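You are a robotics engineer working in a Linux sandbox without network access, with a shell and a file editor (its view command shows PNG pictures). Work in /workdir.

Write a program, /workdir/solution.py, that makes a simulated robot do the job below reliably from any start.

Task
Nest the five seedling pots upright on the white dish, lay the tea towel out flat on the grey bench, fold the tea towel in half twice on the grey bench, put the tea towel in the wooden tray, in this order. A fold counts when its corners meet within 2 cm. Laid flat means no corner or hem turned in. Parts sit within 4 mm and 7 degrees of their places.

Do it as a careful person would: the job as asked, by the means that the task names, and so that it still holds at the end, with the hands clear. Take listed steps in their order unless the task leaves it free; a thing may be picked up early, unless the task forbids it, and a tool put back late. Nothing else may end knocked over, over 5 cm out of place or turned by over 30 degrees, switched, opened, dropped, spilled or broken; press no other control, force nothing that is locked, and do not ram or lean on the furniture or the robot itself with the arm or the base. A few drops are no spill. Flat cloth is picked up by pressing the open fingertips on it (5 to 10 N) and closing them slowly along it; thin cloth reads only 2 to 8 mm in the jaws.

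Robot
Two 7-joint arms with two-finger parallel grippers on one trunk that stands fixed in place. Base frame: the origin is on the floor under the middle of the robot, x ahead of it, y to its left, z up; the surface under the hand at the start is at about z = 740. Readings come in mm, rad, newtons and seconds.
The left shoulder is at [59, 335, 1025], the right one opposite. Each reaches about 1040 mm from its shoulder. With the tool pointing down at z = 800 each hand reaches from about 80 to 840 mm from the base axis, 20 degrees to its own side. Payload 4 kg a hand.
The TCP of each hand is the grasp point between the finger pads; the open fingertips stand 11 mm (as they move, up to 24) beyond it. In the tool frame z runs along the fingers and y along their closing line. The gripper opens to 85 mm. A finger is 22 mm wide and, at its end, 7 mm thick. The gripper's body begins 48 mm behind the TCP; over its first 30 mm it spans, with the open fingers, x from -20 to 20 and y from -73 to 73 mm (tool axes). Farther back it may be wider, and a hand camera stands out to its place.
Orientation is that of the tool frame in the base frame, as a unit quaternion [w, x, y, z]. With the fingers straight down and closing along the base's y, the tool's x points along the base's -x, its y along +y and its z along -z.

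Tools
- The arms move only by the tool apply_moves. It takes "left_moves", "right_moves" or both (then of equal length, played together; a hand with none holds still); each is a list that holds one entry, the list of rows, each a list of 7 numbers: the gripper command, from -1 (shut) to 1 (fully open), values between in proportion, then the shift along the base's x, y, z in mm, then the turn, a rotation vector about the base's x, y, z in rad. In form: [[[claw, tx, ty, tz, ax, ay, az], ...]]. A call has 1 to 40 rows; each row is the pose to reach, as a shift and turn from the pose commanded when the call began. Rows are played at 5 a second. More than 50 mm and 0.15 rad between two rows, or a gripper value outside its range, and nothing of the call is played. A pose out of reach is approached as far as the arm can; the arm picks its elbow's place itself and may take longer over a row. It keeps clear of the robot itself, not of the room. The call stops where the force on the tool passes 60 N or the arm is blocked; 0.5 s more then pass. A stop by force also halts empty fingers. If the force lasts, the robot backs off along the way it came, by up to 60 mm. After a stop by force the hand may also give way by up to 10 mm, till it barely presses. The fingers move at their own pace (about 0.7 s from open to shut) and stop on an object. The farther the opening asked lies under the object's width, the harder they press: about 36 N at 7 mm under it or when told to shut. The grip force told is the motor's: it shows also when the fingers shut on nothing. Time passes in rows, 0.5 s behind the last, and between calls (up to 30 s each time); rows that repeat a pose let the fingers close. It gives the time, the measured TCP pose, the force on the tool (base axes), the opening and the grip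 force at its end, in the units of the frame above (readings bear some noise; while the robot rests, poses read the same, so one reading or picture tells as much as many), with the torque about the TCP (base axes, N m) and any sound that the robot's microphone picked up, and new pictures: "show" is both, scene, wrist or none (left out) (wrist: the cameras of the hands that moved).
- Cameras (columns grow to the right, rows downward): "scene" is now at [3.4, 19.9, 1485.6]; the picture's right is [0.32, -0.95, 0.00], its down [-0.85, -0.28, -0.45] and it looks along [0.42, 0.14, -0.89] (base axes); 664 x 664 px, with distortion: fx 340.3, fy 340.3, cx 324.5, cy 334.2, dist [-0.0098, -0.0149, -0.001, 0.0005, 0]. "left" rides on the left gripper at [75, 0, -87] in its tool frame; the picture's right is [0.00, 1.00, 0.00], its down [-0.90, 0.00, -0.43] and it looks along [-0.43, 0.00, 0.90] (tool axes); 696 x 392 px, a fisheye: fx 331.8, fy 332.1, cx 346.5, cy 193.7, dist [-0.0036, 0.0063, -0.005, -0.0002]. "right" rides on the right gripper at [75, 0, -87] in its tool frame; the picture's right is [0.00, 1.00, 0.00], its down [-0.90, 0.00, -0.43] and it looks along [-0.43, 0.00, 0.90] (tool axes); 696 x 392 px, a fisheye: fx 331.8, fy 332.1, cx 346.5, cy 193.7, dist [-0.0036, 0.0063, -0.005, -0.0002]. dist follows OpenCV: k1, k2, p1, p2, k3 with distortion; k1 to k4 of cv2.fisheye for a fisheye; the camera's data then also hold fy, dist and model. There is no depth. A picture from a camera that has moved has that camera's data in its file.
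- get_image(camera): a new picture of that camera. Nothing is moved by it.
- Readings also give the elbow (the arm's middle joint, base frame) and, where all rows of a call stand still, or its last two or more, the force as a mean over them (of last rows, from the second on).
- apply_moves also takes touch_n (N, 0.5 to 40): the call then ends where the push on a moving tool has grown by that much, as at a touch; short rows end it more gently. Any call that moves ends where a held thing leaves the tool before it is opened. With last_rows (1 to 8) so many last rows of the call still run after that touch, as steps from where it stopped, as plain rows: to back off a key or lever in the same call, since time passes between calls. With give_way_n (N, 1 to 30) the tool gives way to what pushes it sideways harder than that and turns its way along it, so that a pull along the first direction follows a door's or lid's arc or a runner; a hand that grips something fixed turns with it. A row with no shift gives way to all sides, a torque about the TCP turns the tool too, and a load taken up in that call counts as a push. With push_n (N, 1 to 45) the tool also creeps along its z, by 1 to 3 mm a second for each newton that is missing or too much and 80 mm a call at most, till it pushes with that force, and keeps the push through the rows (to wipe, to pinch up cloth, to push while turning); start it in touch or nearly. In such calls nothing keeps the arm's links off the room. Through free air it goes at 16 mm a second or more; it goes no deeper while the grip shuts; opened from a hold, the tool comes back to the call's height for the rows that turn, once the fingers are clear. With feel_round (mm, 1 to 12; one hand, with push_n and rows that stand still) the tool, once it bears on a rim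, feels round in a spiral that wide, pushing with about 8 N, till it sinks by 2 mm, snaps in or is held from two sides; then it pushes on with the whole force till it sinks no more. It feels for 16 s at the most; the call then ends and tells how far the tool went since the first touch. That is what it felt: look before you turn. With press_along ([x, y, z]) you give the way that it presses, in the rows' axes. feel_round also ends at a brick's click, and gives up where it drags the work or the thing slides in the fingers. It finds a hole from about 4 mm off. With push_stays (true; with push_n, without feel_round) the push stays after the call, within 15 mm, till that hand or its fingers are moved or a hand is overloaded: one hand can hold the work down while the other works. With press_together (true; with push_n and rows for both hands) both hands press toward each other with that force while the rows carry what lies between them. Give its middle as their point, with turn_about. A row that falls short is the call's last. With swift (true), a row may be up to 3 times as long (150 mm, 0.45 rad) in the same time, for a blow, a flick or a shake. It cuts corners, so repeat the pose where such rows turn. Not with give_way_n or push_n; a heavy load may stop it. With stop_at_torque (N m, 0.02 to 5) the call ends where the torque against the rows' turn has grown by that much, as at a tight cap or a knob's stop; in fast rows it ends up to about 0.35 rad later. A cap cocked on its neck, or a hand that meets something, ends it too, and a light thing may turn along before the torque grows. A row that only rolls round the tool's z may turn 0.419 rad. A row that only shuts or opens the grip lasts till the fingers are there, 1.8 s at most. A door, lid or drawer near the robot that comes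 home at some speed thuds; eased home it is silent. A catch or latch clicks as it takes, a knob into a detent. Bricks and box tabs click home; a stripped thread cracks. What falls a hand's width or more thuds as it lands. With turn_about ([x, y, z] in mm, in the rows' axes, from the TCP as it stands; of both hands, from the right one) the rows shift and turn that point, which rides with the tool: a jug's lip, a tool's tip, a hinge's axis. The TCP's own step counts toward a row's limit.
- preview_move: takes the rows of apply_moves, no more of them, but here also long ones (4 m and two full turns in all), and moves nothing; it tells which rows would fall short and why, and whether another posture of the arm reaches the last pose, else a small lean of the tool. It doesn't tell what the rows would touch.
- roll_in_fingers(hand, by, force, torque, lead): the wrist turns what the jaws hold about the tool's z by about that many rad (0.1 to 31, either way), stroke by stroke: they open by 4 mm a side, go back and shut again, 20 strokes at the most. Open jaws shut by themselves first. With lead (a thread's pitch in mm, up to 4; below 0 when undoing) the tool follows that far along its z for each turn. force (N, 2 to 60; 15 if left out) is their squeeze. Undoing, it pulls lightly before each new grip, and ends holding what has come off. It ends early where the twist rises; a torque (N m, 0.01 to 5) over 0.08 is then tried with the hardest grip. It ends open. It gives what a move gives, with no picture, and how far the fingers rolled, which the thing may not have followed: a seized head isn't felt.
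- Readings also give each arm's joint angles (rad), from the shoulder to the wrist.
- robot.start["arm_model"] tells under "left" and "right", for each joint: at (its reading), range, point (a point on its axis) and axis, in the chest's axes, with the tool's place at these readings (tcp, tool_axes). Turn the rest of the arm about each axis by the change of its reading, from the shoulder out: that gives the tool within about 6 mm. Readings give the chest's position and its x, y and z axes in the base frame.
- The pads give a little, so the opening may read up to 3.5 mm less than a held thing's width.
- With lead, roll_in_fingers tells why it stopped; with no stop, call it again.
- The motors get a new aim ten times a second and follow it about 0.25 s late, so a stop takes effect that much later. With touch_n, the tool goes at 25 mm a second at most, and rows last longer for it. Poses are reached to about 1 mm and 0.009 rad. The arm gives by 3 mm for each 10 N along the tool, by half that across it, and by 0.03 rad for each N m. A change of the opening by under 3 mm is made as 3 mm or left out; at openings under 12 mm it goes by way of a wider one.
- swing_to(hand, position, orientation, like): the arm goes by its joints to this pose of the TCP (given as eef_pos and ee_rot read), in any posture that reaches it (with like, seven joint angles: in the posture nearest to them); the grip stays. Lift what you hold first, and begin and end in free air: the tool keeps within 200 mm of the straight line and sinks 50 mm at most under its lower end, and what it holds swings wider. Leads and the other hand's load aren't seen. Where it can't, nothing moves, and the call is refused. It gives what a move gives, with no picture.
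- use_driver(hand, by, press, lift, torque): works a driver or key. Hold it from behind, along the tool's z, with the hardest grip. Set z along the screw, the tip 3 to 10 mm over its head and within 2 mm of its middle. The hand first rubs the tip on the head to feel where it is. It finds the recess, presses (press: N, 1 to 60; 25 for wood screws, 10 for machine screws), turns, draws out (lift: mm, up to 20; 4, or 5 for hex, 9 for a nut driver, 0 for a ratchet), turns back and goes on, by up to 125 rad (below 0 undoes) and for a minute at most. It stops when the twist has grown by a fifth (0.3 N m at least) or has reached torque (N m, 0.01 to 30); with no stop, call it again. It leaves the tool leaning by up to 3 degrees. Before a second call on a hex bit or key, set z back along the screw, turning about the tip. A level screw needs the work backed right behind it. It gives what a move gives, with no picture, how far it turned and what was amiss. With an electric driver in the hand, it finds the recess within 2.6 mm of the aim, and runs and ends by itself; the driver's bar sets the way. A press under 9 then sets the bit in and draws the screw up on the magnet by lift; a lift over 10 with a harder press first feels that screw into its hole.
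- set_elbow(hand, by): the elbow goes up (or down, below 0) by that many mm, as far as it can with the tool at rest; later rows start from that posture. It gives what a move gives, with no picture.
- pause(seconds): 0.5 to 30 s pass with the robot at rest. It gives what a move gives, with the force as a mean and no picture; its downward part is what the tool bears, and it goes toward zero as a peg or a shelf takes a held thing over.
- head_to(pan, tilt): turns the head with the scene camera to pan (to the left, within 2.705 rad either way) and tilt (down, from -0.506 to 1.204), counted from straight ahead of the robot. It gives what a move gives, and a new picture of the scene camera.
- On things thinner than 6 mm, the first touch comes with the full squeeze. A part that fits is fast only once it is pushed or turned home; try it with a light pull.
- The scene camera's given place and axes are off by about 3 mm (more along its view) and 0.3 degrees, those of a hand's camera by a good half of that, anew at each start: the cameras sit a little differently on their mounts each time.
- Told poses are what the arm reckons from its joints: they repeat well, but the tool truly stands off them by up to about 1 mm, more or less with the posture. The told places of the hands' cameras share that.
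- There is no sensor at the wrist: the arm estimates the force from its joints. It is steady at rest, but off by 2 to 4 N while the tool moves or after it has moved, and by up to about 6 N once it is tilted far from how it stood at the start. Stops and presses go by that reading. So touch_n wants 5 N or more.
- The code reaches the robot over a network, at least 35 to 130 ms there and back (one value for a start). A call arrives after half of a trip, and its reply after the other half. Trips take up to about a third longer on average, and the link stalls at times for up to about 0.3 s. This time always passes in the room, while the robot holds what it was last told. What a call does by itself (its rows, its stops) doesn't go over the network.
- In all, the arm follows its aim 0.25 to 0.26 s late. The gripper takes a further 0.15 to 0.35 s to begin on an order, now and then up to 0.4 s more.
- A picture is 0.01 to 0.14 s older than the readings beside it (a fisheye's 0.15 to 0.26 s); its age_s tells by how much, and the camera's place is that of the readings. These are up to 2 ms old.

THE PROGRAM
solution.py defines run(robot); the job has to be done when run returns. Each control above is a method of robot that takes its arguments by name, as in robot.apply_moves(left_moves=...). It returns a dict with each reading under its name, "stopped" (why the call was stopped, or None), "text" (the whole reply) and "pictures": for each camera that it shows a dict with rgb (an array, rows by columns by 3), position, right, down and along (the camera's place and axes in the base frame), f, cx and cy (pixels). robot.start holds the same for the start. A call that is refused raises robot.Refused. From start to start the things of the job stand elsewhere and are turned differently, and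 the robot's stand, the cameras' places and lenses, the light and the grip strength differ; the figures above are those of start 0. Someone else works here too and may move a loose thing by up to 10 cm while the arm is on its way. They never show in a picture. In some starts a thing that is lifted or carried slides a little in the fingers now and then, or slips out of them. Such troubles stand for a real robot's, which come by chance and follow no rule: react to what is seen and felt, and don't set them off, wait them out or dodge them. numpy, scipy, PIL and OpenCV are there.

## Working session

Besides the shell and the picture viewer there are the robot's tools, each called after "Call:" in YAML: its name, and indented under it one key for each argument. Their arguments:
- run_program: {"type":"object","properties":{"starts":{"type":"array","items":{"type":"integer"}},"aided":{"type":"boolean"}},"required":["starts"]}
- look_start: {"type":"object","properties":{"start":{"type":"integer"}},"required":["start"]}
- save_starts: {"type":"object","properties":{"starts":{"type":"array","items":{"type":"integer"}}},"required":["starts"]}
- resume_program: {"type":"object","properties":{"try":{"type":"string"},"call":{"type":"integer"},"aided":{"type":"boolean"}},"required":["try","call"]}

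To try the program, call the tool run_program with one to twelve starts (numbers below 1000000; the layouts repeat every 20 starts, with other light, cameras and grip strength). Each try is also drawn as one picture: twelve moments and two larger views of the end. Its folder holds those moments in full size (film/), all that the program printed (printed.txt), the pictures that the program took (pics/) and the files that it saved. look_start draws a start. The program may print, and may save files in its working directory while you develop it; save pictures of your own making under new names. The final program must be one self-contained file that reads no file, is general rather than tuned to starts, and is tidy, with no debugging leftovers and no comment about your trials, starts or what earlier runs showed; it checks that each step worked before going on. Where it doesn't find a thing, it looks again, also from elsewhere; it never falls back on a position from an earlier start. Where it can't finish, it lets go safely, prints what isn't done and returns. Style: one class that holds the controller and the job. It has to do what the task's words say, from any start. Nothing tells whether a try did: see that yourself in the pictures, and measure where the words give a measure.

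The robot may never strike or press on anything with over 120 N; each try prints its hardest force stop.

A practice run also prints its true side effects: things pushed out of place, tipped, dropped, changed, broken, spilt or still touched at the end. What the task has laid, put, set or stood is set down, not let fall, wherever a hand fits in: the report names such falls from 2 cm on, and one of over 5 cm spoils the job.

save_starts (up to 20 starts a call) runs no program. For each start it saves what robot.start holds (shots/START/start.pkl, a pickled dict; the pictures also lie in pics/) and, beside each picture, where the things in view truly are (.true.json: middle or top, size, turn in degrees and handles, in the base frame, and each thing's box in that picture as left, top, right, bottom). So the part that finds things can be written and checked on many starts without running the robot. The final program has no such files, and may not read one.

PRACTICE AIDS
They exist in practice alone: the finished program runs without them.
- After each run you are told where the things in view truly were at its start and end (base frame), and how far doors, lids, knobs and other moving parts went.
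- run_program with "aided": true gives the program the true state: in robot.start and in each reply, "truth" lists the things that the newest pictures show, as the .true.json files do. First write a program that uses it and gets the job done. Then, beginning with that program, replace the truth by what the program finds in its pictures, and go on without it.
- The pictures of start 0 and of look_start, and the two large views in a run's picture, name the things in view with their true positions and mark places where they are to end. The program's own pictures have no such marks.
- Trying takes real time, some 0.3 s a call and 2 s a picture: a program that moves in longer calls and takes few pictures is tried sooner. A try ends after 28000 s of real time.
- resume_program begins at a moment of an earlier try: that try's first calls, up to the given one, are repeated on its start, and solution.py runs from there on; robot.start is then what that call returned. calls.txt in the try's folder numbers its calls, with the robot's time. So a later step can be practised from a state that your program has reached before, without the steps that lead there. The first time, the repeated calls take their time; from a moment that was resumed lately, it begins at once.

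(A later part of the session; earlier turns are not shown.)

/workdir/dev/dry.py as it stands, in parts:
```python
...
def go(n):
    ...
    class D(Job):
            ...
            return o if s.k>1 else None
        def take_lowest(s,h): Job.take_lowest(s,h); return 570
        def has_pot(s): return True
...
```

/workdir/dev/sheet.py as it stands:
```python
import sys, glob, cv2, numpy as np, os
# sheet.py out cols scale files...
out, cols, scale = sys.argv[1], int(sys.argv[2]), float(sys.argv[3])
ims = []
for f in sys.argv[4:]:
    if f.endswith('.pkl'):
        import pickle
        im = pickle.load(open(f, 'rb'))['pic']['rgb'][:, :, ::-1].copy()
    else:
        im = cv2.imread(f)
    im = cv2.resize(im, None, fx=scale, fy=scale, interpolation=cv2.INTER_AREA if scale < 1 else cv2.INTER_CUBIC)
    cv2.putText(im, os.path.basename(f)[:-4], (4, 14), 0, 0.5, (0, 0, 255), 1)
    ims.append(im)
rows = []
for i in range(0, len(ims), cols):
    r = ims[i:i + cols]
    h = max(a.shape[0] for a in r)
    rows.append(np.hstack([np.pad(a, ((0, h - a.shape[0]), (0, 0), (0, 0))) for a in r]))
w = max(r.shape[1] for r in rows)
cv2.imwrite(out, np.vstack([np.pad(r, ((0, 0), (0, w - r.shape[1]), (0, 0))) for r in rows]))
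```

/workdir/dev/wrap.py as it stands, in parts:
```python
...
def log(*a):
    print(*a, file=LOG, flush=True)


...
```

Call:
run_program:
  starts: [12,13,14,15,4,17,0,19,8,9,10,11]
  aided: true

```text
start 12: the program ran to its end; ended at 324 s after 205 calls; force stops 1, the hardest at 60 N; side effects: linen tray was pushed out of place; picture: runs/014_start12/film.png
truly, at the start (base frame, mm): white dish middle [508.0, 472.0, 746.0], turned -90.0 degrees; seedling pot middle [308.0, 633.0, 768.0], turned -78.0 degrees; seedling pot middle [280.0, 522.0, 768.0], turned -65.0 degrees; seedling pot middle [401.0, 580.0, 768.0], turned -93.0 degrees; seedling pot middle [406.0, 486.0, 768.0], turned -83.0 degrees; seedling pot middle [492.0, 583.0, 768.0], turned -102.0 degrees; tea towel middle [448.0, 157.0, 766.0], its own corners [[466.0, 305.0, 741.0], [388.0, 156.0, 743.0], [527.0, 67.0, 741.0], [435.0, 152.0, 816.0]], 20% lying open; grey bench top [580.0, 180.0, 740.0], turned 90.0 degrees; linen tray top [489.0, -127.0, 746.0], turned -79.0 degrees; wooden tray middle [489.0, -127.0, 755.0], turned -79.0 degrees; yellow t-shirt middle [808.0, 74.0, 772.0], its own corners (two of the hem, then the upper outer ends) [[729.0, 70.0, 741.0], [801.0, 78.0, 741.0], [857.0, -24.0, 741.0], [753.0, 151.0, 741.0]], the middle of its top edge [892.0, 52.0, 745.0], 20% lying open
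truly, at the end (base frame, mm): white dish middle [508.0, 472.0, 746.0], turned -90.0 degrees; seedling pot middle [508.0, 472.0, 844.0], turned -78.0 degrees; seedling pot middle [509.0, 471.0, 826.0], turned -62.0 degrees; seedling pot middle [509.0, 472.0, 808.0], turned -101.0 degrees; seedling pot middle [510.0, 472.0, 772.0], turned -83.0 degrees; seedling pot middle [509.0, 472.0, 790.0], turned -101.0 degrees; tea towel middle [468.0, 253.0, 768.0], its own corners [[282.0, 243.0, 747.0], [491.0, 198.0, 747.0], [322.0, 230.0, 755.0], [473.0, 217.0, 747.0]], 19% lying open; grey bench top [580.0, 180.0, 740.0], turned 90.0 degrees; linen tray top [555.0, 108.0, 746.0], turned -179.0 degrees
Starting the towel again: the towel's lowest corner could not be taken
Starting the towel again: stopped in row 6 (left hand): the force on the tool passed its limit at 60 N (the readings are from after the stop); the commanded pose is now the measured one

    job.work()
    ~~~~~~~~^^
  File "solution.py", line 898, in work
    self.handle_towel()
    ~~~~~~~~~~~~~~~~~^^
  File "solution.py", line 891, in handle_towel
    self.let_go()
    ~~~~~~~~~~~^^
  File "solution.py", line 1037, in let_go
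    raise RuntimeError("enough")
RuntimeError: enough

start 13: the program ran to its end; ended at 610 s after 333 calls; force stops 0; side effects: none; picture: runs/014_start13/film.png
truly, at the start (base frame, mm): white dish middle [506.0, 463.0, 746.0], turned -71.0 degrees; seedling pot middle [268.0, 621.0, 768.0], turned -99.0 degrees; seedling pot middle [285.0, 520.0, 768.0], turned -97.0 degrees; seedling pot middle [380.0, 618.0, 768.0], turned -111.0 degrees; seedling pot middle [387.0, 501.0, 768.0], turned -69.0 degrees; seedling pot middle [483.0, 596.0, 768.0], turned -84.0 degrees; tea towel middle [448.0, 157.0, 766.0], its own corners [[466.0, 305.0, 741.0], [388.0, 157.0, 743.0], [527.0, 68.0, 741.0], [435.0, 153.0, 816.0]], 20% lying open; grey bench top [580.0, 180.0, 740.0], turned 90.0 degrees; linen tray top [454.0, -137.0, 746.0], turned -74.0 degrees; wooden tray middle [454.0, -137.0, 755.0], turned -74.0 degrees
truly, at the end (base frame, mm): white dish middle [507.0, 463.0, 746.0], turned -71.0 degrees; seedling pot middle [505.0, 463.0, 844.0], turned -99.0 degrees; seedling pot middle [506.0, 463.0, 826.0], turned -97.0 degrees; seedling pot middle [507.0, 463.0, 808.0], turned -125.0 degrees; seedling pot middle [507.0, 463.0, 790.0], turned -123.0 degrees; seedling pot middle [507.0, 463.0, 772.0], turned -79.0 degrees; tea towel middle [409.0, -146.0, 759.0], its own corners [[393.0, -177.0, 747.0], [539.0, -196.0, 753.0], [577.0, -158.0, 747.0], [388.0, -245.0, 747.0]], 30% lying open; grey bench top [580.0, 180.0, 740.0], turned 90.0 degrees; linen tray top [454.0, -137.0, 746.0], turned -74.0 degrees; wooden tray middle [454.0, -137.0, 755.0], turned -74.0 degrees
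Trying a pot again: the pot was missed
Trying a pot again: stopped in row 5 (left hand): the held thing left the tool; the commanded pose is now the measured one
Trying a pot again: the pot was not upright
Trying a pot again: the pot was not upright
Trying a pot again: stopped in row 8 (left hand): the held thing left the tool; the commanded pose is now the measured one
Starting the towel again: stopped in row 3 (right hand): the arm was blocked (arm near the robot's body); the commanded pose is now the measured one

start 14: the program ran to its end; ended at 532 s after 301 calls; force stops 0; side effects: tea towel is still touched; picture: runs/014_start14/film.png
truly, at the start (base frame, mm): white dish middle [504.0, 430.0, 746.0], turned -94.0 degrees; seedling pot middle [267.0, 541.0, 768.0], turned -120.0 degrees; seedling pot middle [291.0, 450.0, 768.0], turned -83.0 degrees; seedling pot middle [394.0, 567.0, 768.0], turned -93.0 degrees; seedling pot middle [405.0, 480.0, 768.0], turned -63.0 degrees; seedling pot middle [490.0, 545.0, 768.0], turned -90.0 degrees; tea towel middle [448.0, 107.0, 766.0], its own corners [[466.0, 255.0, 741.0], [388.0, 107.0, 743.0], [527.0, 18.0, 741.0], [435.0, 103.0, 816.0]], 20% lying open; grey bench top [580.0, 130.0, 740.0], turned 90.0 degrees; linen tray top [415.0, -196.0, 746.0], turned -116.0 degrees; wooden tray middle [415.0, -196.0, 755.0], turned -116.0 degrees
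truly, at the end (base frame, mm): white dish middle [504.0, 430.0, 746.0], turned -94.0 degrees; seedling pot middle [504.0, 430.0, 844.0], turned -121.0 degrees; seedling pot middle [504.0, 430.0, 826.0], turned -83.0 degrees; seedling pot middle [504.0, 429.0, 808.0], turned -97.0 degrees; seedling pot middle [505.0, 430.0, 772.0], turned -64.0 degrees; seedling pot middle [505.0, 429.0, 790.0], turned -90.0 degrees; tea towel middle [353.0, 109.0, 869.0], its own corners [[475.0, 121.0, 743.0], [411.0, 41.0, 1102.0], [474.0, 126.0, 857.0], [172.0, 266.0, 739.0]], 23% lying open; grey bench top [580.0, 130.0, 740.0], turned 90.0 degrees; linen tray top [415.0, -196.0, 746.0], turned -116.0 degrees; wooden tray middle [415.0, -196.0, 755.0], turned -116.0 degrees
Starting the towel again: the towel slipped out
Starting the towel again: a corner of the towel does not show
^^^^^^^^^^^^^^^^^^^^^^^^^^^^^^^^^^^^^^^^^^^^^^^^^^^^^
  File "solution.py", line 393, in travel
    if not self.move(ways, **options):
           ~~~~~~~~~^^^^^^^^^^^^^^^^^
  File "solution.py", line 361, in move
    raise Trouble("a pose is out of reach")
<run_path>.Trouble: a pose is out of reach

start 15: the program ran to its end; ended at 452 s after 251 calls; force stops 0; side effects: none; picture: runs/014_start15/film.png
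truly, at the start (base frame, mm): white dish middle [509.0, 488.0, 746.0], turned -78.0 degrees; seedling pot middle [255.0, 600.0, 768.0], turned -74.0 degrees; seedling pot middle [280.0, 487.0, 768.0], turned -97.0 degrees; seedling pot middle [369.0, 623.0, 768.0], turned -97.0 degrees; seedling pot middle [392.0, 496.0, 768.0], turned -85.0 degrees; seedling pot middle [481.0, 583.0, 768.0], turned -94.0 degrees; tea towel middle [448.0, 157.0, 766.0], its own corners [[466.0, 305.0, 741.0], [388.0, 156.0, 743.0], [527.0, 67.0, 741.0], [435.0, 152.0, 816.0]], 20% lying open; grey bench top [580.0, 180.0, 740.0], turned 90.0 degrees; linen tray top [487.0, -132.0, 746.0], turned -91.0 degrees; wooden tray middle [487.0, -132.0, 755.0], turned -91.0 degrees
truly, at the end (base frame, mm): white dish middle [509.0, 488.0, 746.0], turned -78.0 degrees; seedling pot middle [510.0, 488.0, 844.0], turned -74.0 degrees; seedling pot middle [510.0, 489.0, 826.0], turned -97.0 degrees; seedling pot middle [511.0, 489.0, 808.0], turned -97.0 degrees; seedling pot middle [511.0, 488.0, 790.0], turned -85.0 degrees; seedling pot middle [511.0, 488.0, 772.0], turned -94.0 degrees; tea towel middle [443.0, -128.0, 758.0], its own corners [[608.0, -159.0, 747.0], [439.0, -145.0, 747.0], [400.0, -138.0, 747.0], [587.0, -193.0, 757.0]], 29% lying open; grey bench top [580.0, 180.0, 740.0], turned 90.0 degrees; linen tray top [487.0, -132.0, 746.0], turned -91.0 degrees; wooden tray middle [487.0, -132.0, 755.0], turned -91.0 degrees
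Starting the towel again: the towel slipped out

start 4: the program ran to its end; ended at 285 s after 172 calls; force stops 0; side effects: none; picture: runs/014_start4/film.png
truly, at the start (base frame, mm): white dish middle [510.0, 474.0, 746.0], turned -116.0 degrees; seedling pot middle [275.0, 618.0, 768.0], turned -79.0 degrees; seedling pot middle [282.0, 508.0, 768.0], turned -96.0 degrees; seedling pot middle [380.0, 598.0, 768.0], turned -64.0 degrees; seedling pot middle [407.0, 502.0, 768.0], turned -88.0 degrees; seedling pot middle [480.0, 590.0, 768.0], turned -127.0 degrees; tea towel middle [448.0, 157.0, 766.0], its own corners [[466.0, 305.0, 741.0], [388.0, 156.0, 743.0], [527.0, 67.0, 741.0], [435.0, 152.0, 816.0]], 20% lying open; grey bench top [580.0, 180.0, 740.0], turned 90.0 degrees; linen tray top [413.0, -221.0, 746.0], turned -112.0 degrees; wooden tray middle [413.0, -221.0, 755.0], turned -112.0 degrees
truly, at the end (base frame, mm): white dish middle [510.0, 473.0, 746.0], turned -116.0 degrees; seedling pot middle [511.0, 473.0, 844.0], turned -79.0 degrees; seedling pot middle [511.0, 474.0, 826.0], turned -96.0 degrees; seedling pot middle [511.0, 474.0, 808.0], turned -64.0 degrees; seedling pot middle [511.0, 473.0, 772.0], turned -87.0 degrees; seedling pot middle [511.0, 474.0, 790.0], turned -127.0 degrees; tea towel middle [371.0, 187.0, 765.0], its own corners [[372.0, 262.0, 741.0], [498.0, 205.0, 741.0], [389.0, 217.0, 741.0], [369.0, 214.0, 743.0]], 16% lying open; grey bench top [580.0, 180.0, 740.0], turned 90.0 degrees; linen tray top [413.0, -221.0, 746.0], turned -112.0 degrees; wooden tray middle [413.0, -221.0, 755.0], turned -112.0 degrees
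Starting the towel again: stopped in row 11 (left hand): the arm was blocked (upper arm on something outside); the commanded pose is now the measured one
Starting the towel again: stopped in row 11 (right hand): the held thing left the tool; the commanded pose is now the measured one

    job.work()
    ~~~~~~~~^^
  File "solution.py", line 898, in work
    self.handle_towel()
    ~~~~~~~~~~~~~~~~~^^
  File "solution.py", line 891, in handle_towel
    self.let_go()
    ~~~~~~~~~~~^^
  File "solution.py", line 1037, in let_go
    raise RuntimeError("enough")
RuntimeError: enough

start 17: the program ran to its end; ended at 328 s after 190 calls; force stops 0; side effects: tea towel is still touched; picture: runs/014_start17/film.png
truly, at the start (base frame, mm): white dish middle [511.0, 481.0, 746.0], turned -95.0 degrees; seedling pot middle [271.0, 582.0, 768.0], turned -69.0 degrees; seedling pot middle [291.0, 492.0, 768.0], turned -88.0 degrees; seedling pot middle [398.0, 606.0, 768.0], turned -83.0 degrees; seedling pot middle [413.0, 498.0, 768.0], turned -93.0 degrees; seedling pot middle [491.0, 591.0, 768.0], turned -74.0 degrees; tea towel middle [448.0, 157.0, 766.0], its own corners [[466.0, 305.0, 741.0], [388.0, 156.0, 743.0], [527.0, 67.0, 741.0], [435.0, 152.0, 816.0]], 20% lying open; grey bench top [580.0, 180.0, 740.0], turned 90.0 degrees; linen tray top [408.0, -139.0, 746.0], turned -92.0 degrees; wooden tray middle [408.0, -139.0, 755.0], turned -92.0 degrees
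truly, at the end (base frame, mm): white dish middle [511.0, 482.0, 746.0], turned -95.0 degrees; seedling pot middle [510.0, 481.0, 844.0], turned -69.0 degrees; seedling pot middle [510.0, 481.0, 826.0], turned -88.0 degrees; seedling pot middle [511.0, 481.0, 808.0], turned -83.0 degrees; seedling pot middle [512.0, 482.0, 772.0], turned -93.0 degrees; seedling pot middle [511.0, 481.0, 790.0], turned -74.0 degrees; tea towel middle [454.0, 43.0, 848.0], its own corners [[583.0, 48.0, 830.0], [561.0, 36.0, 844.0], [526.0, 91.0, 820.0], [518.0, 79.0, 820.0]], 11% lying open; grey bench top [580.0, 180.0, 740.0], turned 90.0 degrees; linen tray top [408.0, -139.0, 746.0], turned -92.0 degrees; wooden tray middle [408.0, -139.0, 755.0], turned -92.0 degrees; yellow t-shirt middle [808.0, 75.0, 772.0], its own corners (two of the hem, then the upper outer ends) [[729.0, 70.0, 741.0], [801.0, 78.0, 741.0], [857.0, -24.0, 741.0], [753.0, 151.0, 741.0]], the middle of its top edge [892.0, 52.0, 745.0], 20% lying open
Trying a pot again: the pot has moved
Starting the towel again: a pose is out of reach
^^^^^^^^^^^^^^^^^^^^^^^^^^^^^^^^^^^^^^^^^^^^^^^^^^^^^
  File "solution.py", line 393, in travel
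    if not self.move(ways, **options):
           ~~~~~~~~~^^^^^^^^^^^^^^^^^
  File "solution.py", line 363, in move
    raise Trouble("a pose is out of reach")
<run_path>.Trouble: a pose is out of reach

start 0: the program ran to its end; ended at 528 s after 300 calls; force stops 0; side effects: none; picture: runs/014_start0/film.png
truly, at the start (base frame, mm): white dish middle [507.0, 508.0, 746.0], turned -81.0 degrees; seedling pot middle [267.0, 610.0, 768.0], turned -66.0 degrees; seedling pot middle [284.0, 511.0, 768.0], turned -86.0 degrees; seedling pot middle [356.0, 599.0, 768.0], turned -85.0 degrees; seedling pot middle [401.0, 497.0, 768.0], turned -69.0 degrees; seedling pot middle [490.0, 595.0, 768.0], turned -90.0 degrees; tea towel middle [448.0, 157.0, 766.0], its own corners [[466.0, 305.0, 741.0], [388.0, 156.0, 743.0], [527.0, 67.0, 741.0], [435.0, 152.0, 816.0]], 20% lying open; grey bench top [580.0, 180.0, 740.0], turned 90.0 degrees; linen tray top [392.0, -193.0, 746.0], turned -81.0 degrees; wooden tray middle [392.0, -193.0, 755.0], turned -81.0 degrees
truly, at the end (base frame, mm): white dish middle [507.0, 508.0, 746.0], turned -81.0 degrees; seedling pot middle [508.0, 508.0, 844.0], turned -62.0 degrees; seedling pot middle [508.0, 508.0, 826.0], turned -86.0 degrees; seedling pot middle [508.0, 507.0, 808.0], turned -85.0 degrees; seedling pot middle [509.0, 508.0, 790.0], turned -69.0 degrees; seedling pot middle [508.0, 508.0, 772.0], turned -90.0 degrees; tea towel middle [441.0, 229.0, 764.0], its own corners [[505.0, 215.0, 741.0], [482.0, 282.0, 741.0], [477.0, 300.0, 741.0], [566.0, 193.0, 741.0]], 18% lying open; grey bench top [580.0, 180.0, 740.0], turned 90.0 degrees; linen tray top [392.0, -193.0, 746.0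], turned -81.0 degrees; wooden tray middle [392.0, -193.0, 755.0], turned -81.0 degrees
Starting the towel again: stopped in row 1 (right hand): the arm was blocked (forearm on the robot's body); the commanded pose is now the measured one
Starting the towel again: stopped in row 3 (left hand): the held thing left the tool; the commanded pose is now the measured one

    job.work()
    ~~~~~~~~^^
  File "solution.py", line 898, in work
    self.handle_towel()
    ~~~~~~~~~~~~~~~~~^^
  File "solution.py", line 891, in handle_towel
    self.let_go()
    ~~~~~~~~~~~^^
  File "solution.py", line 1037, in let_go
    raise RuntimeError("enough")
RuntimeError: enough

start 19: the program ran to its end; ended at 361 s after 212 calls; force stops 0; side effects: none; picture: runs/014_start19/film.png
truly, at the start (base frame, mm): white dish middle [506.0, 476.0, 746.0], turned -85.0 degrees; seedling pot middle [276.0, 634.0, 768.0], turned -127.0 degrees; seedling pot middle [279.0, 493.0, 768.0], turned -100.0 degrees; seedling pot middle [389.0, 590.0, 768.0], turned -86.0 degrees; seedling pot middle [414.0, 478.0, 768.0], turned -83.0 degrees; seedling pot middle [480.0, 592.0, 768.0], turned -93.0 degrees; tea towel middle [448.0, 157.0, 766.0], its own corners [[466.0, 305.0, 741.0], [388.0, 157.0, 743.0], [527.0, 68.0, 741.0], [435.0, 153.0, 816.0]], 20% lying open; grey bench top [580.0, 180.0, 740.0], turned 90.0 degrees; linen tray top [420.0, -229.0, 746.0], turned -116.0 degrees; wooden tray middle [420.0, -229.0, 755.0], turned -116.0 degrees
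truly, at the end (base frame, mm): white dish middle [506.0, 476.0, 746.0], turned -85.0 degrees; seedling pot middle [506.0, 476.0, 844.0], turned -126.0 degrees; seedling pot middle [507.0, 476.0, 826.0], turned -100.0 degrees; seedling pot middle [506.0, 476.0, 808.0], turned -85.0 degrees; seedling pot middle [507.0, 476.0, 772.0], turned -83.0 degrees; seedling pot middle [506.0, 476.0, 790.0], turned -93.0 degrees; tea towel middle [469.0, 229.0, 768.0], its own corners [[354.0, 168.0, 775.0], [582.0, 233.0, 741.0], [499.0, 229.0, 741.0], [333.0, 193.0, 741.0]], 15% lying open; grey bench top [580.0, 180.0, 740.0], turned 90.0 degrees; linen tray top [420.0, -229.0, 746.0], turned -116.0 degrees; wooden tray middle [420.0, -229.0, 755.0], turned -116.0 degrees
Starting the towel again: stopped in row 3 (right hand): the arm was blocked (arm near the robot's body); the commanded pose is now the measured one
Starting the towel again: a pose is out of reach

    job.work()
    ~~~~~~~~^^
  File "solution.py", line 898, in work
    self.handle_towel()
    ~~~~~~~~~~~~~~~~~^^
  File "solution.py", line 891, in handle_towel
    self.let_go()
    ~~~~~~~~~~~^^
  File "solution.py", line 1037, in let_go
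    raise RuntimeError("enough")
RuntimeError: enough

start 8: the program ran to its end; ended at 358 s after 217 calls; force stops 0; side effects: none; picture: runs/014_start8/film.png
truly, at the start (base frame, mm): white dish middle [498.0, 548.0, 746.0], turned -69.0 degrees; seedling pot middle [263.0, 690.0, 768.0], turned -88.0 degrees; seedling pot middle [290.0, 597.0, 768.0], turned -92.0 degrees; seedling pot middle [373.0, 691.0, 768.0], turned -118.0 degrees; seedling pot middle [388.0, 593.0, 768.0], turned -86.0 degrees; seedling pot middle [487.0, 679.0, 768.0], turned -88.0 degrees; tea towel middle [448.0, 257.0, 766.0], its own corners [[466.0, 405.0, 741.0], [388.0, 256.0, 743.0], [527.0, 167.0, 741.0], [435.0, 252.0, 816.0]], 20% lying open; grey bench top [580.0, 280.0, 740.0], turned 90.0 degrees; linen tray top [422.0, -31.0, 746.0], turned -75.0 degrees; wooden tray middle [422.0, -31.0, 755.0], turned -75.0 degrees
truly, at the end (base frame, mm): white dish middle [498.0, 548.0, 746.0], turned -69.0 degrees; seedling pot middle [498.0, 548.0, 826.0], turned -88.0 degrees; seedling pot middle [499.0, 548.0, 808.0], turned -91.0 degrees; seedling pot middle [498.0, 549.0, 844.0], turned -114.0 degrees; seedling pot middle [498.0, 549.0, 772.0], turned -86.0 degrees; seedling pot middle [498.0, 549.0, 790.0], turned -87.0 degrees; tea towel middle [468.0, 358.0, 756.0], its own corners [[334.0, 300.0, 741.0], [573.0, 380.0, 741.0], [337.0, 415.0, 741.0], [528.0, 292.0, 780.0]], 17% lying open; grey bench top [580.0, 280.0, 740.0], turned 90.0 degrees; linen tray top [422.0, -31.0, 746.0], turned -75.0 degrees
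Trying a pot again: the pot has moved
Starting the towel again: a corner of the towel does not show
Starting the towel again: stopped in row 3 (left hand): the held thing left the tool; the commanded pose is now the measured one

    job.work()
    ~~~~~~~~^^
  File "solution.py", line 898, in work
    self.handle_towel()
    ~~~~~~~~~~~~~~~~~^^
  File "solution.py", line 891, in handle_towel
    self.let_go()
    ~~~~~~~~~~~^^
  File "solution.py", line 1037, in let_go
    raise RuntimeError("enough")
RuntimeError: enough

start 9: the program ran to its end; ended at 383 s after 209 calls; force stops 0; side effects: none; picture: runs/014_start9/film.png
truly, at the start (base frame, mm): white dish middle [508.0, 472.0, 746.0], turned -96.0 degrees; seedling pot middle [273.0, 582.0, 768.0], turned -109.0 degrees; seedling pot middle [290.0, 500.0, 768.0], turned -90.0 degrees; seedling pot middle [376.0, 601.0, 768.0], turned -86.0 degrees; seedling pot middle [377.0, 475.0, 768.0], turned -80.0 degrees; seedling pot middle [480.0, 598.0, 768.0], turned -95.0 degrees; tea towel middle [448.0, 157.0, 766.0], its own corners [[466.0, 305.0, 741.0], [388.0, 156.0, 743.0], [527.0, 67.0, 741.0], [435.0, 152.0, 816.0]], 20% lying open; grey bench top [580.0, 180.0, 740.0], turned 90.0 degrees; linen tray top [414.0, -227.0, 746.0], turned -103.0 degrees; wooden tray middle [414.0, -227.0, 755.0], turned -103.0 degrees
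truly, at the end (base frame, mm): white dish middle [509.0, 472.0, 746.0], turned -96.0 degrees; seedling pot middle [508.0, 473.0, 844.0], turned -108.0 degrees; seedling pot middle [508.0, 472.0, 826.0], turned -90.0 degrees; seedling pot middle [509.0, 473.0, 808.0], turned -86.0 degrees; seedling pot middle [510.0, 473.0, 790.0], turned -80.0 degrees; seedling pot middle [509.0, 473.0, 772.0], turned -95.0 degrees; tea towel middle [386.0, -200.0, 757.0], its own corners [[377.0, -280.0, 747.0], [504.0, -306.0, 747.0], [521.0, -256.0, 747.0], [373.0, -267.0, 747.0]], 28% lying open; grey bench top [580.0, 180.0, 740.0], turned 90.0 degrees; linen tray top [414.0, -227.0, 746.0], turned -103.0 degrees; wooden tray middle [414.0, -227.0, 755.0], turned -103.0 degrees

start 10: the program ran to its end; ended at 443 s after 263 calls; force stops 0; side effects: none; picture: runs/014_start10/film.png
truly, at the start (base frame, mm): white dish middle [512.0, 497.0, 746.0], turned -107.0 degrees; seedling pot middle [297.0, 580.0, 768.0], turned -74.0 degrees; seedling pot middle [281.0, 494.0, 768.0], turned -89.0 degrees; seedling pot middle [401.0, 599.0, 768.0], turned -96.0 degrees; seedling pot middle [391.0, 511.0, 768.0], turned -80.0 degrees; seedling pot middle [490.0, 595.0, 768.0], turned -90.0 degrees; tea towel middle [448.0, 157.0, 766.0], its own corners [[466.0, 305.0, 741.0], [388.0, 157.0, 743.0], [527.0, 68.0, 741.0], [435.0, 153.0, 816.0]], 20% lying open; grey bench top [580.0, 180.0, 740.0], turned 90.0 degrees; linen tray top [407.0, -212.0, 746.0], turned -87.0 degrees; wooden tray middle [407.0, -212.0, 755.0], turned -87.0 degrees
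truly, at the end (base frame, mm): white dish middle [512.0, 497.0, 746.0], turned -107.0 degrees; seedling pot middle [512.0, 498.0, 844.0], turned -74.0 degrees; seedling pot middle [512.0, 497.0, 826.0], turned -89.0 degrees; seedling pot middle [512.0, 498.0, 808.0], turned -96.0 degrees; seedling pot middle [513.0, 498.0, 790.0], turned -80.0 degrees; seedling pot middle [514.0, 497.0, 772.0], turned -90.0 degrees; tea towel middle [467.0, 159.0, 742.0], its own corners [[282.0, -43.0, 741.0], [729.0, 32.0, 742.0], [681.0, 364.0, 741.0], [252.0, 276.0, 741.0]], 94% lying open; grey bench top [580.0, 180.0, 740.0], turned 90.0 degrees; linen tray top [407.0, -212.0, 746.0], turned -87.0 degrees; wooden tray middle [407.0, -212.0, 755.0], turned -87.0 degrees; yellow t-shirt middle [808.0, 75.0, 772.0], its own corners (two of the hem, then the upper outer ends) [[729.0, 70.0, 741.0], [801.0, 79.0, 741.0], [857.0, -24.0, 741.0], [753.0, 151.0, 741.0]], the middle of its top edge [892.0, 52.0, 745.0], 20% lying open
Starting the towel again: a corner of the towel does not show
  self.stow(*self.fold_again(*self.fold_once(*self.flatten())))
                                                ~~~~~~~~~~~~^^
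  File "solution.py", line 789, in flatten
    flat = self.check_flat()
  File "solution.py", line 1029, in check_flat
    raise RuntimeError("enough")
RuntimeError: enough

start 11: the program ran to its end; ended at 382 s after 213 calls; force stops 0; side effects: none; picture: runs/014_start11/film.png
truly, at the start (base frame, mm): white dish middle [511.0, 464.0, 746.0], turned -113.0 degrees; seedling pot middle [295.0, 610.0, 768.0], turned -65.0 degrees; seedling pot middle [288.0, 516.0, 768.0], turned -103.0 degrees; seedling pot middle [414.0, 623.0, 768.0], turned -96.0 degrees; seedling pot middle [381.0, 491.0, 768.0], turned -104.0 degrees; seedling pot middle [490.0, 595.0, 768.0], turned -90.0 degrees; tea towel middle [448.0, 157.0, 766.0], its own corners [[466.0, 305.0, 741.0], [388.0, 156.0, 743.0], [527.0, 67.0, 741.0], [435.0, 152.0, 816.0]], 20% lying open; grey bench top [580.0, 180.0, 740.0], turned 90.0 degrees; linen tray top [454.0, -158.0, 746.0], turned -114.0 degrees; wooden tray middle [454.0, -158.0, 755.0], turned -114.0 degrees
truly, at the end (base frame, mm): white dish middle [511.0, 464.0, 746.0], turned -113.0 degrees; seedling pot middle [512.0, 464.0, 844.0], turned -65.0 degrees; seedling pot middle [512.0, 463.0, 826.0], turned -102.0 degrees; seedling pot middle [513.0, 463.0, 808.0], turned -97.0 degrees; seedling pot middle [512.0, 464.0, 790.0], turned -104.0 degrees; seedling pot middle [512.0, 464.0, 772.0], turned -90.0 degrees; tea towel middle [454.0, -128.0, 756.0], its own corners [[538.0, -228.0, 754.0], [549.0, -219.0, 757.0], [486.0, -282.0, 747.0], [457.0, -271.0, 750.0]], 24% lying open; grey bench top [580.0, 180.0, 740.0], turned 90.0 degrees; linen tray top [454.0, -158.0, 746.0], turned -114.0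 degrees; wooden tray middle [454.0, -158.0, 755.0], turned -114.0 degrees
```

```bash
cd /workdir; for s in 12 13 14 15 4 17 0 19 8 9 10 11; do echo "--- $s: $(grep -E '^== |^FLAT' runs/014_start$s/log.txt | sed -E 's/== nest_pots.*//; s/== ([a-z_]+)\(left\).*/\1L/; s/== ([a-z_]+)\(right\).*/\1R/; s/== lay_diagonal\(([0-9]+).*/DIAG\1/; s/== let_go .*Trouble: (.{0,50}).*/[[\1]]/; s/== (fold_[a-z]+|stow).*call ([0-9]+)/\1@\2/; s/== ([a-z_]+)\(.*/\1/; s/take_lowest//; s/grab_heapL/heap/;s/check_flat//' | tr '\n' ' ')"; done
```

```text
--- 12:  heap L R [[the towel's lowest corner could not be taken]] heap L R DIAG580 pinch_peak [[stopped in row 6 (left hand): the force on the too]] 
--- 13:  heap L R DIAG567 pinch_peak spread smooth [[stopped in row 3 (right hand): the arm was blocked]] heap L R DIAG570 pinch_peak spread smooth FLAT seen True true True (490.5, 334.1, 489.5, 336.1) fold_once@284 fold_again@294 stow@311 
--- 14:  heap L R DIAG580 pinch_peak spread smooth FLAT seen True true True (492.0, 346.0, 496.1, 333.0) fold_once@160 fold_again@170 stow@186 [[the towel slipped out]] heap L R L DIAG594 pinch_peak [[a corner of the towel does not show]] 
--- 15:  heap L [[the towel slipped out]] heap L R DIAG569 pinch_peak spread smooth FLAT seen True true True (490.6, 330.0, 481.3, 337.0) fold_once@203 fold_again@213 stow@229 
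--- 4:  heap L R [[stopped in row 11 (left hand): the arm was blocked]] heap L [[stopped in row 11 (right hand): the held thing lef]] 
--- 17:  heap L R DIAG558 pinch_peak spread smooth FLAT seen True true True (493.0, 346.0, 492.0, 339.0) fold_once@160 fold_again@171 [[a pose is out of reach]] 
--- 0:  heap L R DIAG569 pinch_peak spread smooth [[stopped in row 1 (right hand): the arm was blocked]] heap L R DIAG582 pinch_peak spread smooth FLAT seen True true True (490.0, 346.1, 493.2, 334.1) fold_once@254 fold_again@264 stow@280 [[stopped in row 3 (left hand): the held thing left ]] 
--- 19:  heap L R DIAG591 pinch_peak spread smooth [[stopped in row 3 (right hand): the arm was blocked]] heap L R [[a pose is out of reach]] 
--- 8:  heap L R DIAG559 pinch_peak [[a corner of the towel does not show]] heap L R DIAG557 pinch_peak spread [[stopped in row 3 (left hand): the held thing left ]] 
--- 9:  heap L R DIAG566 pinch_peak spread smooth FLAT seen True true True (493.0, 341.0, 490.2, 331.0) fold_once@161 fold_again@171 stow@187 
--- 10:  heap L R DIAG584 pinch_peak [[a corner of the towel does not show]] heap L R DIAG578 pinch_peak spread smooth FLAT seen False true False (490.0, 347.0, 409.4, 295.7) pinch_near_hem spread smooth FLAT seen False true False (453.2, 335.5, 437.9, 320.4) 
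--- 11:  heap L R DIAG593 pinch_peak spread smooth FLAT seen True true True (490.0, 345.0, 491.1, 336.0) fold_once@163 fold_again@174 stow@191 
```

```bash
cd /workdir && cat > dev/folds.py <<'E'
import sys,re,glob
for run in sys.argv[1:]:
    on=False; print('---',run[5:])
    for l in open(run+'/log.txt'):
        if l.startswith('== fold_once'): on=True
        if l.startswith('== let_go'):
            if on: print(l.strip()[:120])
            on=False
        if not on: continue
        m=re.search(r's(\d+)_(\w+?)_\d+_(\w+) (\[\[.*\]\])',l)
        if m: print('  ',m[1],m[2][:10],m[3][0],m[4].replace(', ',',').replace('],[',' '))
        elif 'find_stripes' in l: print('     ',l.strip()[15:])
        elif re.search(r' (fold_once|pinch_line)_\d+ \|.*\|',l) and re.search(r'gap [0-9]\.',l) and 'z7[45]' and re.search(r'z7[345]',l): print('     ',re.sub(r' F\[[^\]]*\]','',l.strip())[9:140])
E
python dev/folds.py runs/014_start{13,14,15,17,0,9,11}
```

```text
--- 014_start13
       fold_once_803 | l 452.0+374.3j z744.1 gap 4.8 gf 3 | r 442.9+86.4j z741.9 gap 2.7 gf 10
   074 fold_once r [[229,419,748 675,395,741 668,50,741 217,78,741]]
   075 fold_once s [[558,380,775 611,399,779 588,62,775 588,68,774]]
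       fold_once_808 | l 274.6+373.5j z749.6 gap 2.3 gf 31 | r 275.6+84.9j z751.0 gap 2.7 gf 10
   076 view_fold l [[498,407,741 503,401,744 505,55,742 497,64,741]]
       (470.5+66.1j, <-179.1, 0.94)
       pinch_line_823 | l 488.7+236.5j z743.3 gap 12.8 gf 27 | r 295.9+235.7j z742.8 gap 3.6 gf 31
   077 pinch_line r [[502,384,741 507,372,745 502,82,742 495,88,741]]
   078 fold_again s [[380,129,741 498,52,788 494,30,774 383,36,741]]
   079 view_fold l [[383,145,741 500,127,743 489,87,741 328,50,749]]
       (457.3+116.5j, <175.3, 0.83)
   080 locate_tra s [[383,145,741 500,127,743 489,87,741 328,50,749]]
   081 pinch_line r [[382,151,741 504,151,743 489,111,741 319,70,750]]
   082 stow s [[394,-200,747 549,-229,778 599,-231,832 398,-245,747]]
   083 view_fold r [[393,-177,747 539,-196,753 577,-158,747 388,-245,747]]
       (533.8-164.4j, <-165.7, 0.79)
--- 014_start14
      fold_once_803 | l 443.1+328.6j z743.8 gap 2.9 gf 32 | r 439.1+31.3j z741.8 gap 2.9 gf 8
   044 fold_once r [[215,4,741 666,11,742 667,358,741 211,342,741]]
   045 fold_once s [[591,1,779 618,13,780 622,348,775 602,339,775]]
       fold_once_808 | l 275.0+328.1j z750.8 gap 2.3 gf 32 | r 275.2+29.0j z750.7 gap 2.9 gf 7
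   046 view_fold l [[483,0,747 502,8,747 505,354,741 487,341,741]]
       (464.3+19.7j, <-179.7, 0.96)
       pinch_line_823 | l 482.8+189.0j z743.8 gap 11.9 gf 31 | r 291.6+189.9j z743.3 gap 3.5 gf 13
   047 pinch_line r [[479,21,747 499,31,745 499,329,741 485,316,741]]
   048 fold_again s [[373,-31,744 489,-33,777 490,23,794 278,114,741]]
   049 view_fold l [[372,-29,743 486,44,742 485,72,741 271,125,741]]
       (449.3+63.2j, <176.6, 0.87)
   050 locate_tra s [[372,-29,743 486,44,742 485,72,741 271,125,741]]
       pinch_line_823 | l 477.0+227.1j z743.7 gap 2.3 gf 32 | r 289.4+239.3j z743.9 gap 0.0 gf 26 STOP stopped in row 1 (left hand): the 
   051 pinch_line r [[365,-19,741 490,71,743 483,88,741 276,143,741]]
== let_go <run_path>.Trouble: the towel slipped out
--- 014_start15
       fold_once_803 | l 444.9+357.0j z743.1 gap 4.1 gf 7 | r 445.0+65.6j z741.5 gap 4.1 gf 3
   057 fold_once r [[669,391,741 215,364,741 223,28,741 664,52,751]]
   058 fold_once s [[592,381,776 590,366,777 568,33,777 586,45,785]]
       fold_once_808 | l 275.0+355.2j z750.2 gap 2.9 gf 4 | r 275.1+63.3j z749.4 gap 2.4 gf 27
   059 view_fold l [[504,386,741 495,370,743 496,32,741 497,47,752]]
       (502.9+51.9j, <-179.8, 0.97)
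       pinch_line_823 | l 486.2+220.9j z743.6 gap 4.3 gf 27 | r 297.0+222.7j z743.1 gap 5.5 gf 19
   060 pinch_line r [[507,362,741 498,353,741 499,53,741 501,72,752]]
   061 fold_again s [[498,28,793 491,27,793 489,12,755 496,3,781]]
   062 view_fold l [[496,120,741 483,103,741 485,62,741 493,85,752]]
       (497.3+105.7j, <178.5, 0.87)
   063 locate_tra s [[496,120,741 483,103,741 485,62,741 493,85,752]]
       pinch_line_823 | l 482.7+262.1j z744.9 gap 3.1 gf 10 | r 296.8+272.4j z744.4 gap 4.8 gf 27
   064 pinch_line r [[493,139,741 479,124,741 475,83,741 490,117,752]]
   065 stow s [[600,-261,819 436,-155,747 399,-147,747 583,-275,807]]
   066 view_fold r [[608,-159,747 439,-145,747 400,-138,747 587,-193,757]]
       (588.6-185.0j, <179.0, 0.83)
--- 014_start17
      fold_once_803 | l 447.3+360.9j z743.8 gap 2.5 gf 42 | r 444.4+60.7j z741.4 gap 2.9 gf 5
   044 fold_once r [[217,33,744 669,40,746 673,386,741 218,377,741]]
   045 fold_once s [[575,35,774 606,45,777 614,382,775 589,378,776]]
       fold_once_808 | l 275.7+360.6j z750.9 gap 2.5 gf 41 | r 274.6+59.3j z750.6 gap 2.9 gf 4
   046 view_fold l [[502,40,741 503,45,748 501,390,743 492,385,741]]
       (465.4+48.7j, <-179.3, 0.96)
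       pinch_line_823 | l 483.8+218.5j z743.2 gap 4.3 gf 42 | r 291.6+217.4j z742.3 gap 3.6 gf 41
   047 pinch_line r [[503,79,741 504,83,748 508,353,743 498,351,741]]
   048 fold_again s [[501,34,792 497,24,799 505,62,793 494,49,793]]
== let_go <run_path>.Trouble: a pose is out of reach
--- 014_start0
       fold_once_803 | l 443.8+356.3j z743.2 gap 2.3 gf 36 | r 439.9+63.9j z741.5 gap 3.2 gf 4
   069 fold_once r [[221,384,741 676,371,741 665,26,741 213,42,743]]
   070 fold_once s [[581,381,779 608,372,777 590,36,774 583,42,773]]
       fold_once_808 | l 275.0+355.4j z749.7 gap 2.3 gf 36 | r 274.4+62.5j z750.2 gap 2.9 gf 3
   071 view_fold l [[501,380,741 506,379,742 504,33,743 501,38,741]]
       (466.5+43.3j, <179.9, 0.93)
       pinch_line_823 | l 487.2+211.2j z743.1 gap 11.9 gf 36 | r 294.1+215.3j z742.9 gap 7.5 gf 10
   072 pinch_line r [[504,358,741 508,353,742 507,57,743 504,61,741]]
   073 fold_again s [[379,120,742 502,38,791 504,-8,774 393,52,741]]
   074 view_fold l [[400,131,741 499,104,742 504,66,741 368,53,741]]
       (464.8+89.7j, <179.7, 0.87)
   075 locate_tra s [[400,131,741 499,104,742 504,66,741 368,53,741]]
       pinch_line_823 | l 484.3+256.3j z743.0 gap 0.0 gf 23 | r 296.4+259.2j z746.4 gap 4.3 gf 36
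   076 pinch_line r [[401,141,741 501,136,741 504,99,741 350,56,741]]
== let_go <run_path>.Trouble: stopped in row 3 (left hand): the held thing left the tool; the commanded pose is now the 
--- 014_start9
      fold_once_803 | l 447.0+322.5j z743.2 gap 2.9 gf 35 | r 444.7+26.2j z741.2 gap 3.2 gf 6
   044 fold_once r [[220,-6,741 671,6,741 666,350,750 216,333,741]]
   045 fold_once s [[574,-1,775 605,9,775 589,346,779 581,336,776]]
       fold_once_808 | l 275.0+320.9j z751.6 gap 2.3 gf 35 | r 275.1+24.5j z750.1 gap 2.9 gf 5
   046 view_fold l [[495,-1,741 505,7,741 497,350,749 489,342,741]]
       (466.9+13.0j, <-179.9, 0.96)
       pinch_line_823 | l 487.1+181.3j z742.9 gap 4.1 gf 7 | r 296.2+183.4j z743.5 gap 4.1 gf 34
   047 pinch_line r [[494,17,742 503,26,742 503,326,752 495,323,741]]
   048 fold_again s [[423,21,741 498,-17,776 487,-3,778 376,59,741]]
   049 view_fold l [[414,12,741 493,40,741 486,65,741 376,89,741]]
       (461.6+55.0j, <-179.9, 0.87)
   050 locate_tra s [[414,12,741 493,40,741 486,65,741 376,89,741]]
       pinch_line_823 | l 479.6+211.2j z743.0 gap 3.2 gf 35 | r 292.1+211.8j z745.6 gap 4.3 gf 35
   051 pinch_line r [[411,29,741 501,85,741 501,120,741 385,117,741]]
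   052 stow s [[371,-309,747 494,-377,820 498,-373,857 361,-306,747]]
   053 view_fold r [[377,-280,747 504,-306,747 521,-256,747 373,-267,747]]
       (470.8-285.2j, <166.6, 0.89)
--- 014_start11
      fold_once_803 | l 443.1+368.8j z743.8 gap 3.5 gf 8 | r 442.0+72.2j z741.5 gap 2.8 gf 8
   044 fold_once r [[218,43,747 669,53,746 666,398,741 211,386,741]]
   045 fold_once s [[566,46,777 609,61,776 566,396,781 565,387,778]]
       fold_once_808 | l 275.5+369.2j z750.9 gap 2.8 gf 5 | r 274.5+70.0j z750.1 gap 2.8 gf 8
   046 view_fold l [[497,47,748 504,57,750 495,402,741 495,390,741]]
       (465.5+62.1j, <-178.4, 0.95)
       pinch_line_823 | l 480.8+231.2j z744.9 gap 4.5 gf 34 | r 289.3+229.3j z742.8 gap 3.5 gf 34
   047 pinch_line r [[490,76,747 499,93,747 516,346,742 505,362,741]]
   048 fold_again s [[492,17,774 499,10,792 527,31,807 513,29,797]]
   049 view_fold l [[491,89,745 499,104,749 527,135,741 514,127,743]]
       (458.0+102.9j, <179.6, 0.88)
   050 locate_tra s [[491,89,745 499,104,749 527,135,741 514,127,743]]
       pinch_line_823 | l 478.2+222.3j z745.7 gap 14.0 gf 33 | r 290.5+230.5j z744.4 gap 8.0 gf 24
   051 pinch_line r [[494,116,744 499,134,753 527,152,741 515,145,743]]
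   052 stow s [[499,-316,847 495,-340,875 485,-293,769 457,-280,770]]
   053 view_fold r [[538,-228,754 549,-219,757 486,-282,747 457,-271,750]]
       (497.2-232.3j, <154.7, 0.57)
```

```bash
cd /workdir && python dev/sheet.py viz/a.png 3 0.72 runs/014_start13/s077*.pkl runs/014_start14/s047*.pkl runs/014_start0/s072*.pkl runs/014_start9/s047*.pkl runs/014_start15/s060*.pkl runs/014_start17/s047*.pkl runs/014_start13/s076*.pkl runs/014_start15/s059*.pkl runs/014_start17/s046*.pkl runs/014_start13/s079*.pkl runs/014_start15/s062*.pkl runs/014_start11/s049*.pkl; for s in 13 14 0 9 15 17 11; do grep -E 'fold_again_[0-9]+ \|' runs/014_start$s/log.txt | head -2 | sed -E 's/ F\[[^]]*\]//g' | cut -c1-130; done
```

```text
542s/1864 fold_again_841 | l 487.2+236.4j z805.7 gap 12.4 gf 27 | r 293.7+232.3j z800.9 gap 3.6 gf 31 MISS 10 
547s/1885 fold_again_842 | l 490.5+41.6j z930.1 gap 12.4 gf 26 | r 295.7+39.1j z930.2 gap 3.6 gf 31 
323s/1146 fold_again_841 | l 482.3+189.7j z808.1 gap 11.9 gf 31 | r 289.6+188.3j z805.4 gap 3.2 gf 12 
327s/1173 fold_again_842 | l 483.9-5.8j z929.7 gap 11.9 gf 31 | r 289.8-6.1j z929.9 gap 3.2 gf 12 
473s/1745 fold_again_841 | l 485.9+213.0j z805.4 gap 11.9 gf 35 | r 293.5+213.0j z804.2 gap 4.1 gf 36 
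477s/1765 fold_again_842 | l 485.8+18.5j z929.9 gap 11.9 gf 36 | r 291.8+18.2j z929.3 gap 4.1 gf 36 
315s/1102 fold_again_841 | l 485.2+182.7j z803.9 gap 2.9 gf 5 | r 293.6+182.1j z804.2 gap 3.5 gf 35 
320s/1131 fold_again_842 | l 486.5-12.0j z929.7 gap 2.9 gf 4 | r 292.4-11.9j z930.2 gap 3.5 gf 35 
382s/1540 fold_again_841 | l 484.9+221.8j z804.9 gap 4.3 gf 26 | r 294.0+220.2j z803.5 gap 2.4 gf 27 
387s/1559 fold_again_842 | l 485.7+26.5j z930.8 gap 4.3 gf 27 | r 292.9+27.3j z930.4 gap 2.4 gf 27 
315s/1107 fold_again_841 | l 482.4+219.4j z806.7 gap 4.3 gf 42 | r 289.9+216.3j z804.3 gap 3.6 gf 42 
319s/1132 fold_again_842 | l 485.7+46.5j z931.5 gap 4.3 gf 42 MISS 23 | r 291.7+41.2j z931.7 gap 3.6 gf 41 MISS 20 
314s/1133 fold_again_841 | l 480.8+232.6j z807.7 gap 4.5 gf 34 | r 287.7+227.3j z805.4 gap 3.5 gf 33 
318s/1158 fold_again_842 | l 485.7+37.5j z929.7 gap 4.5 gf 34 | r 291.9+32.7j z929.6 gap 3.5 gf 34 
```

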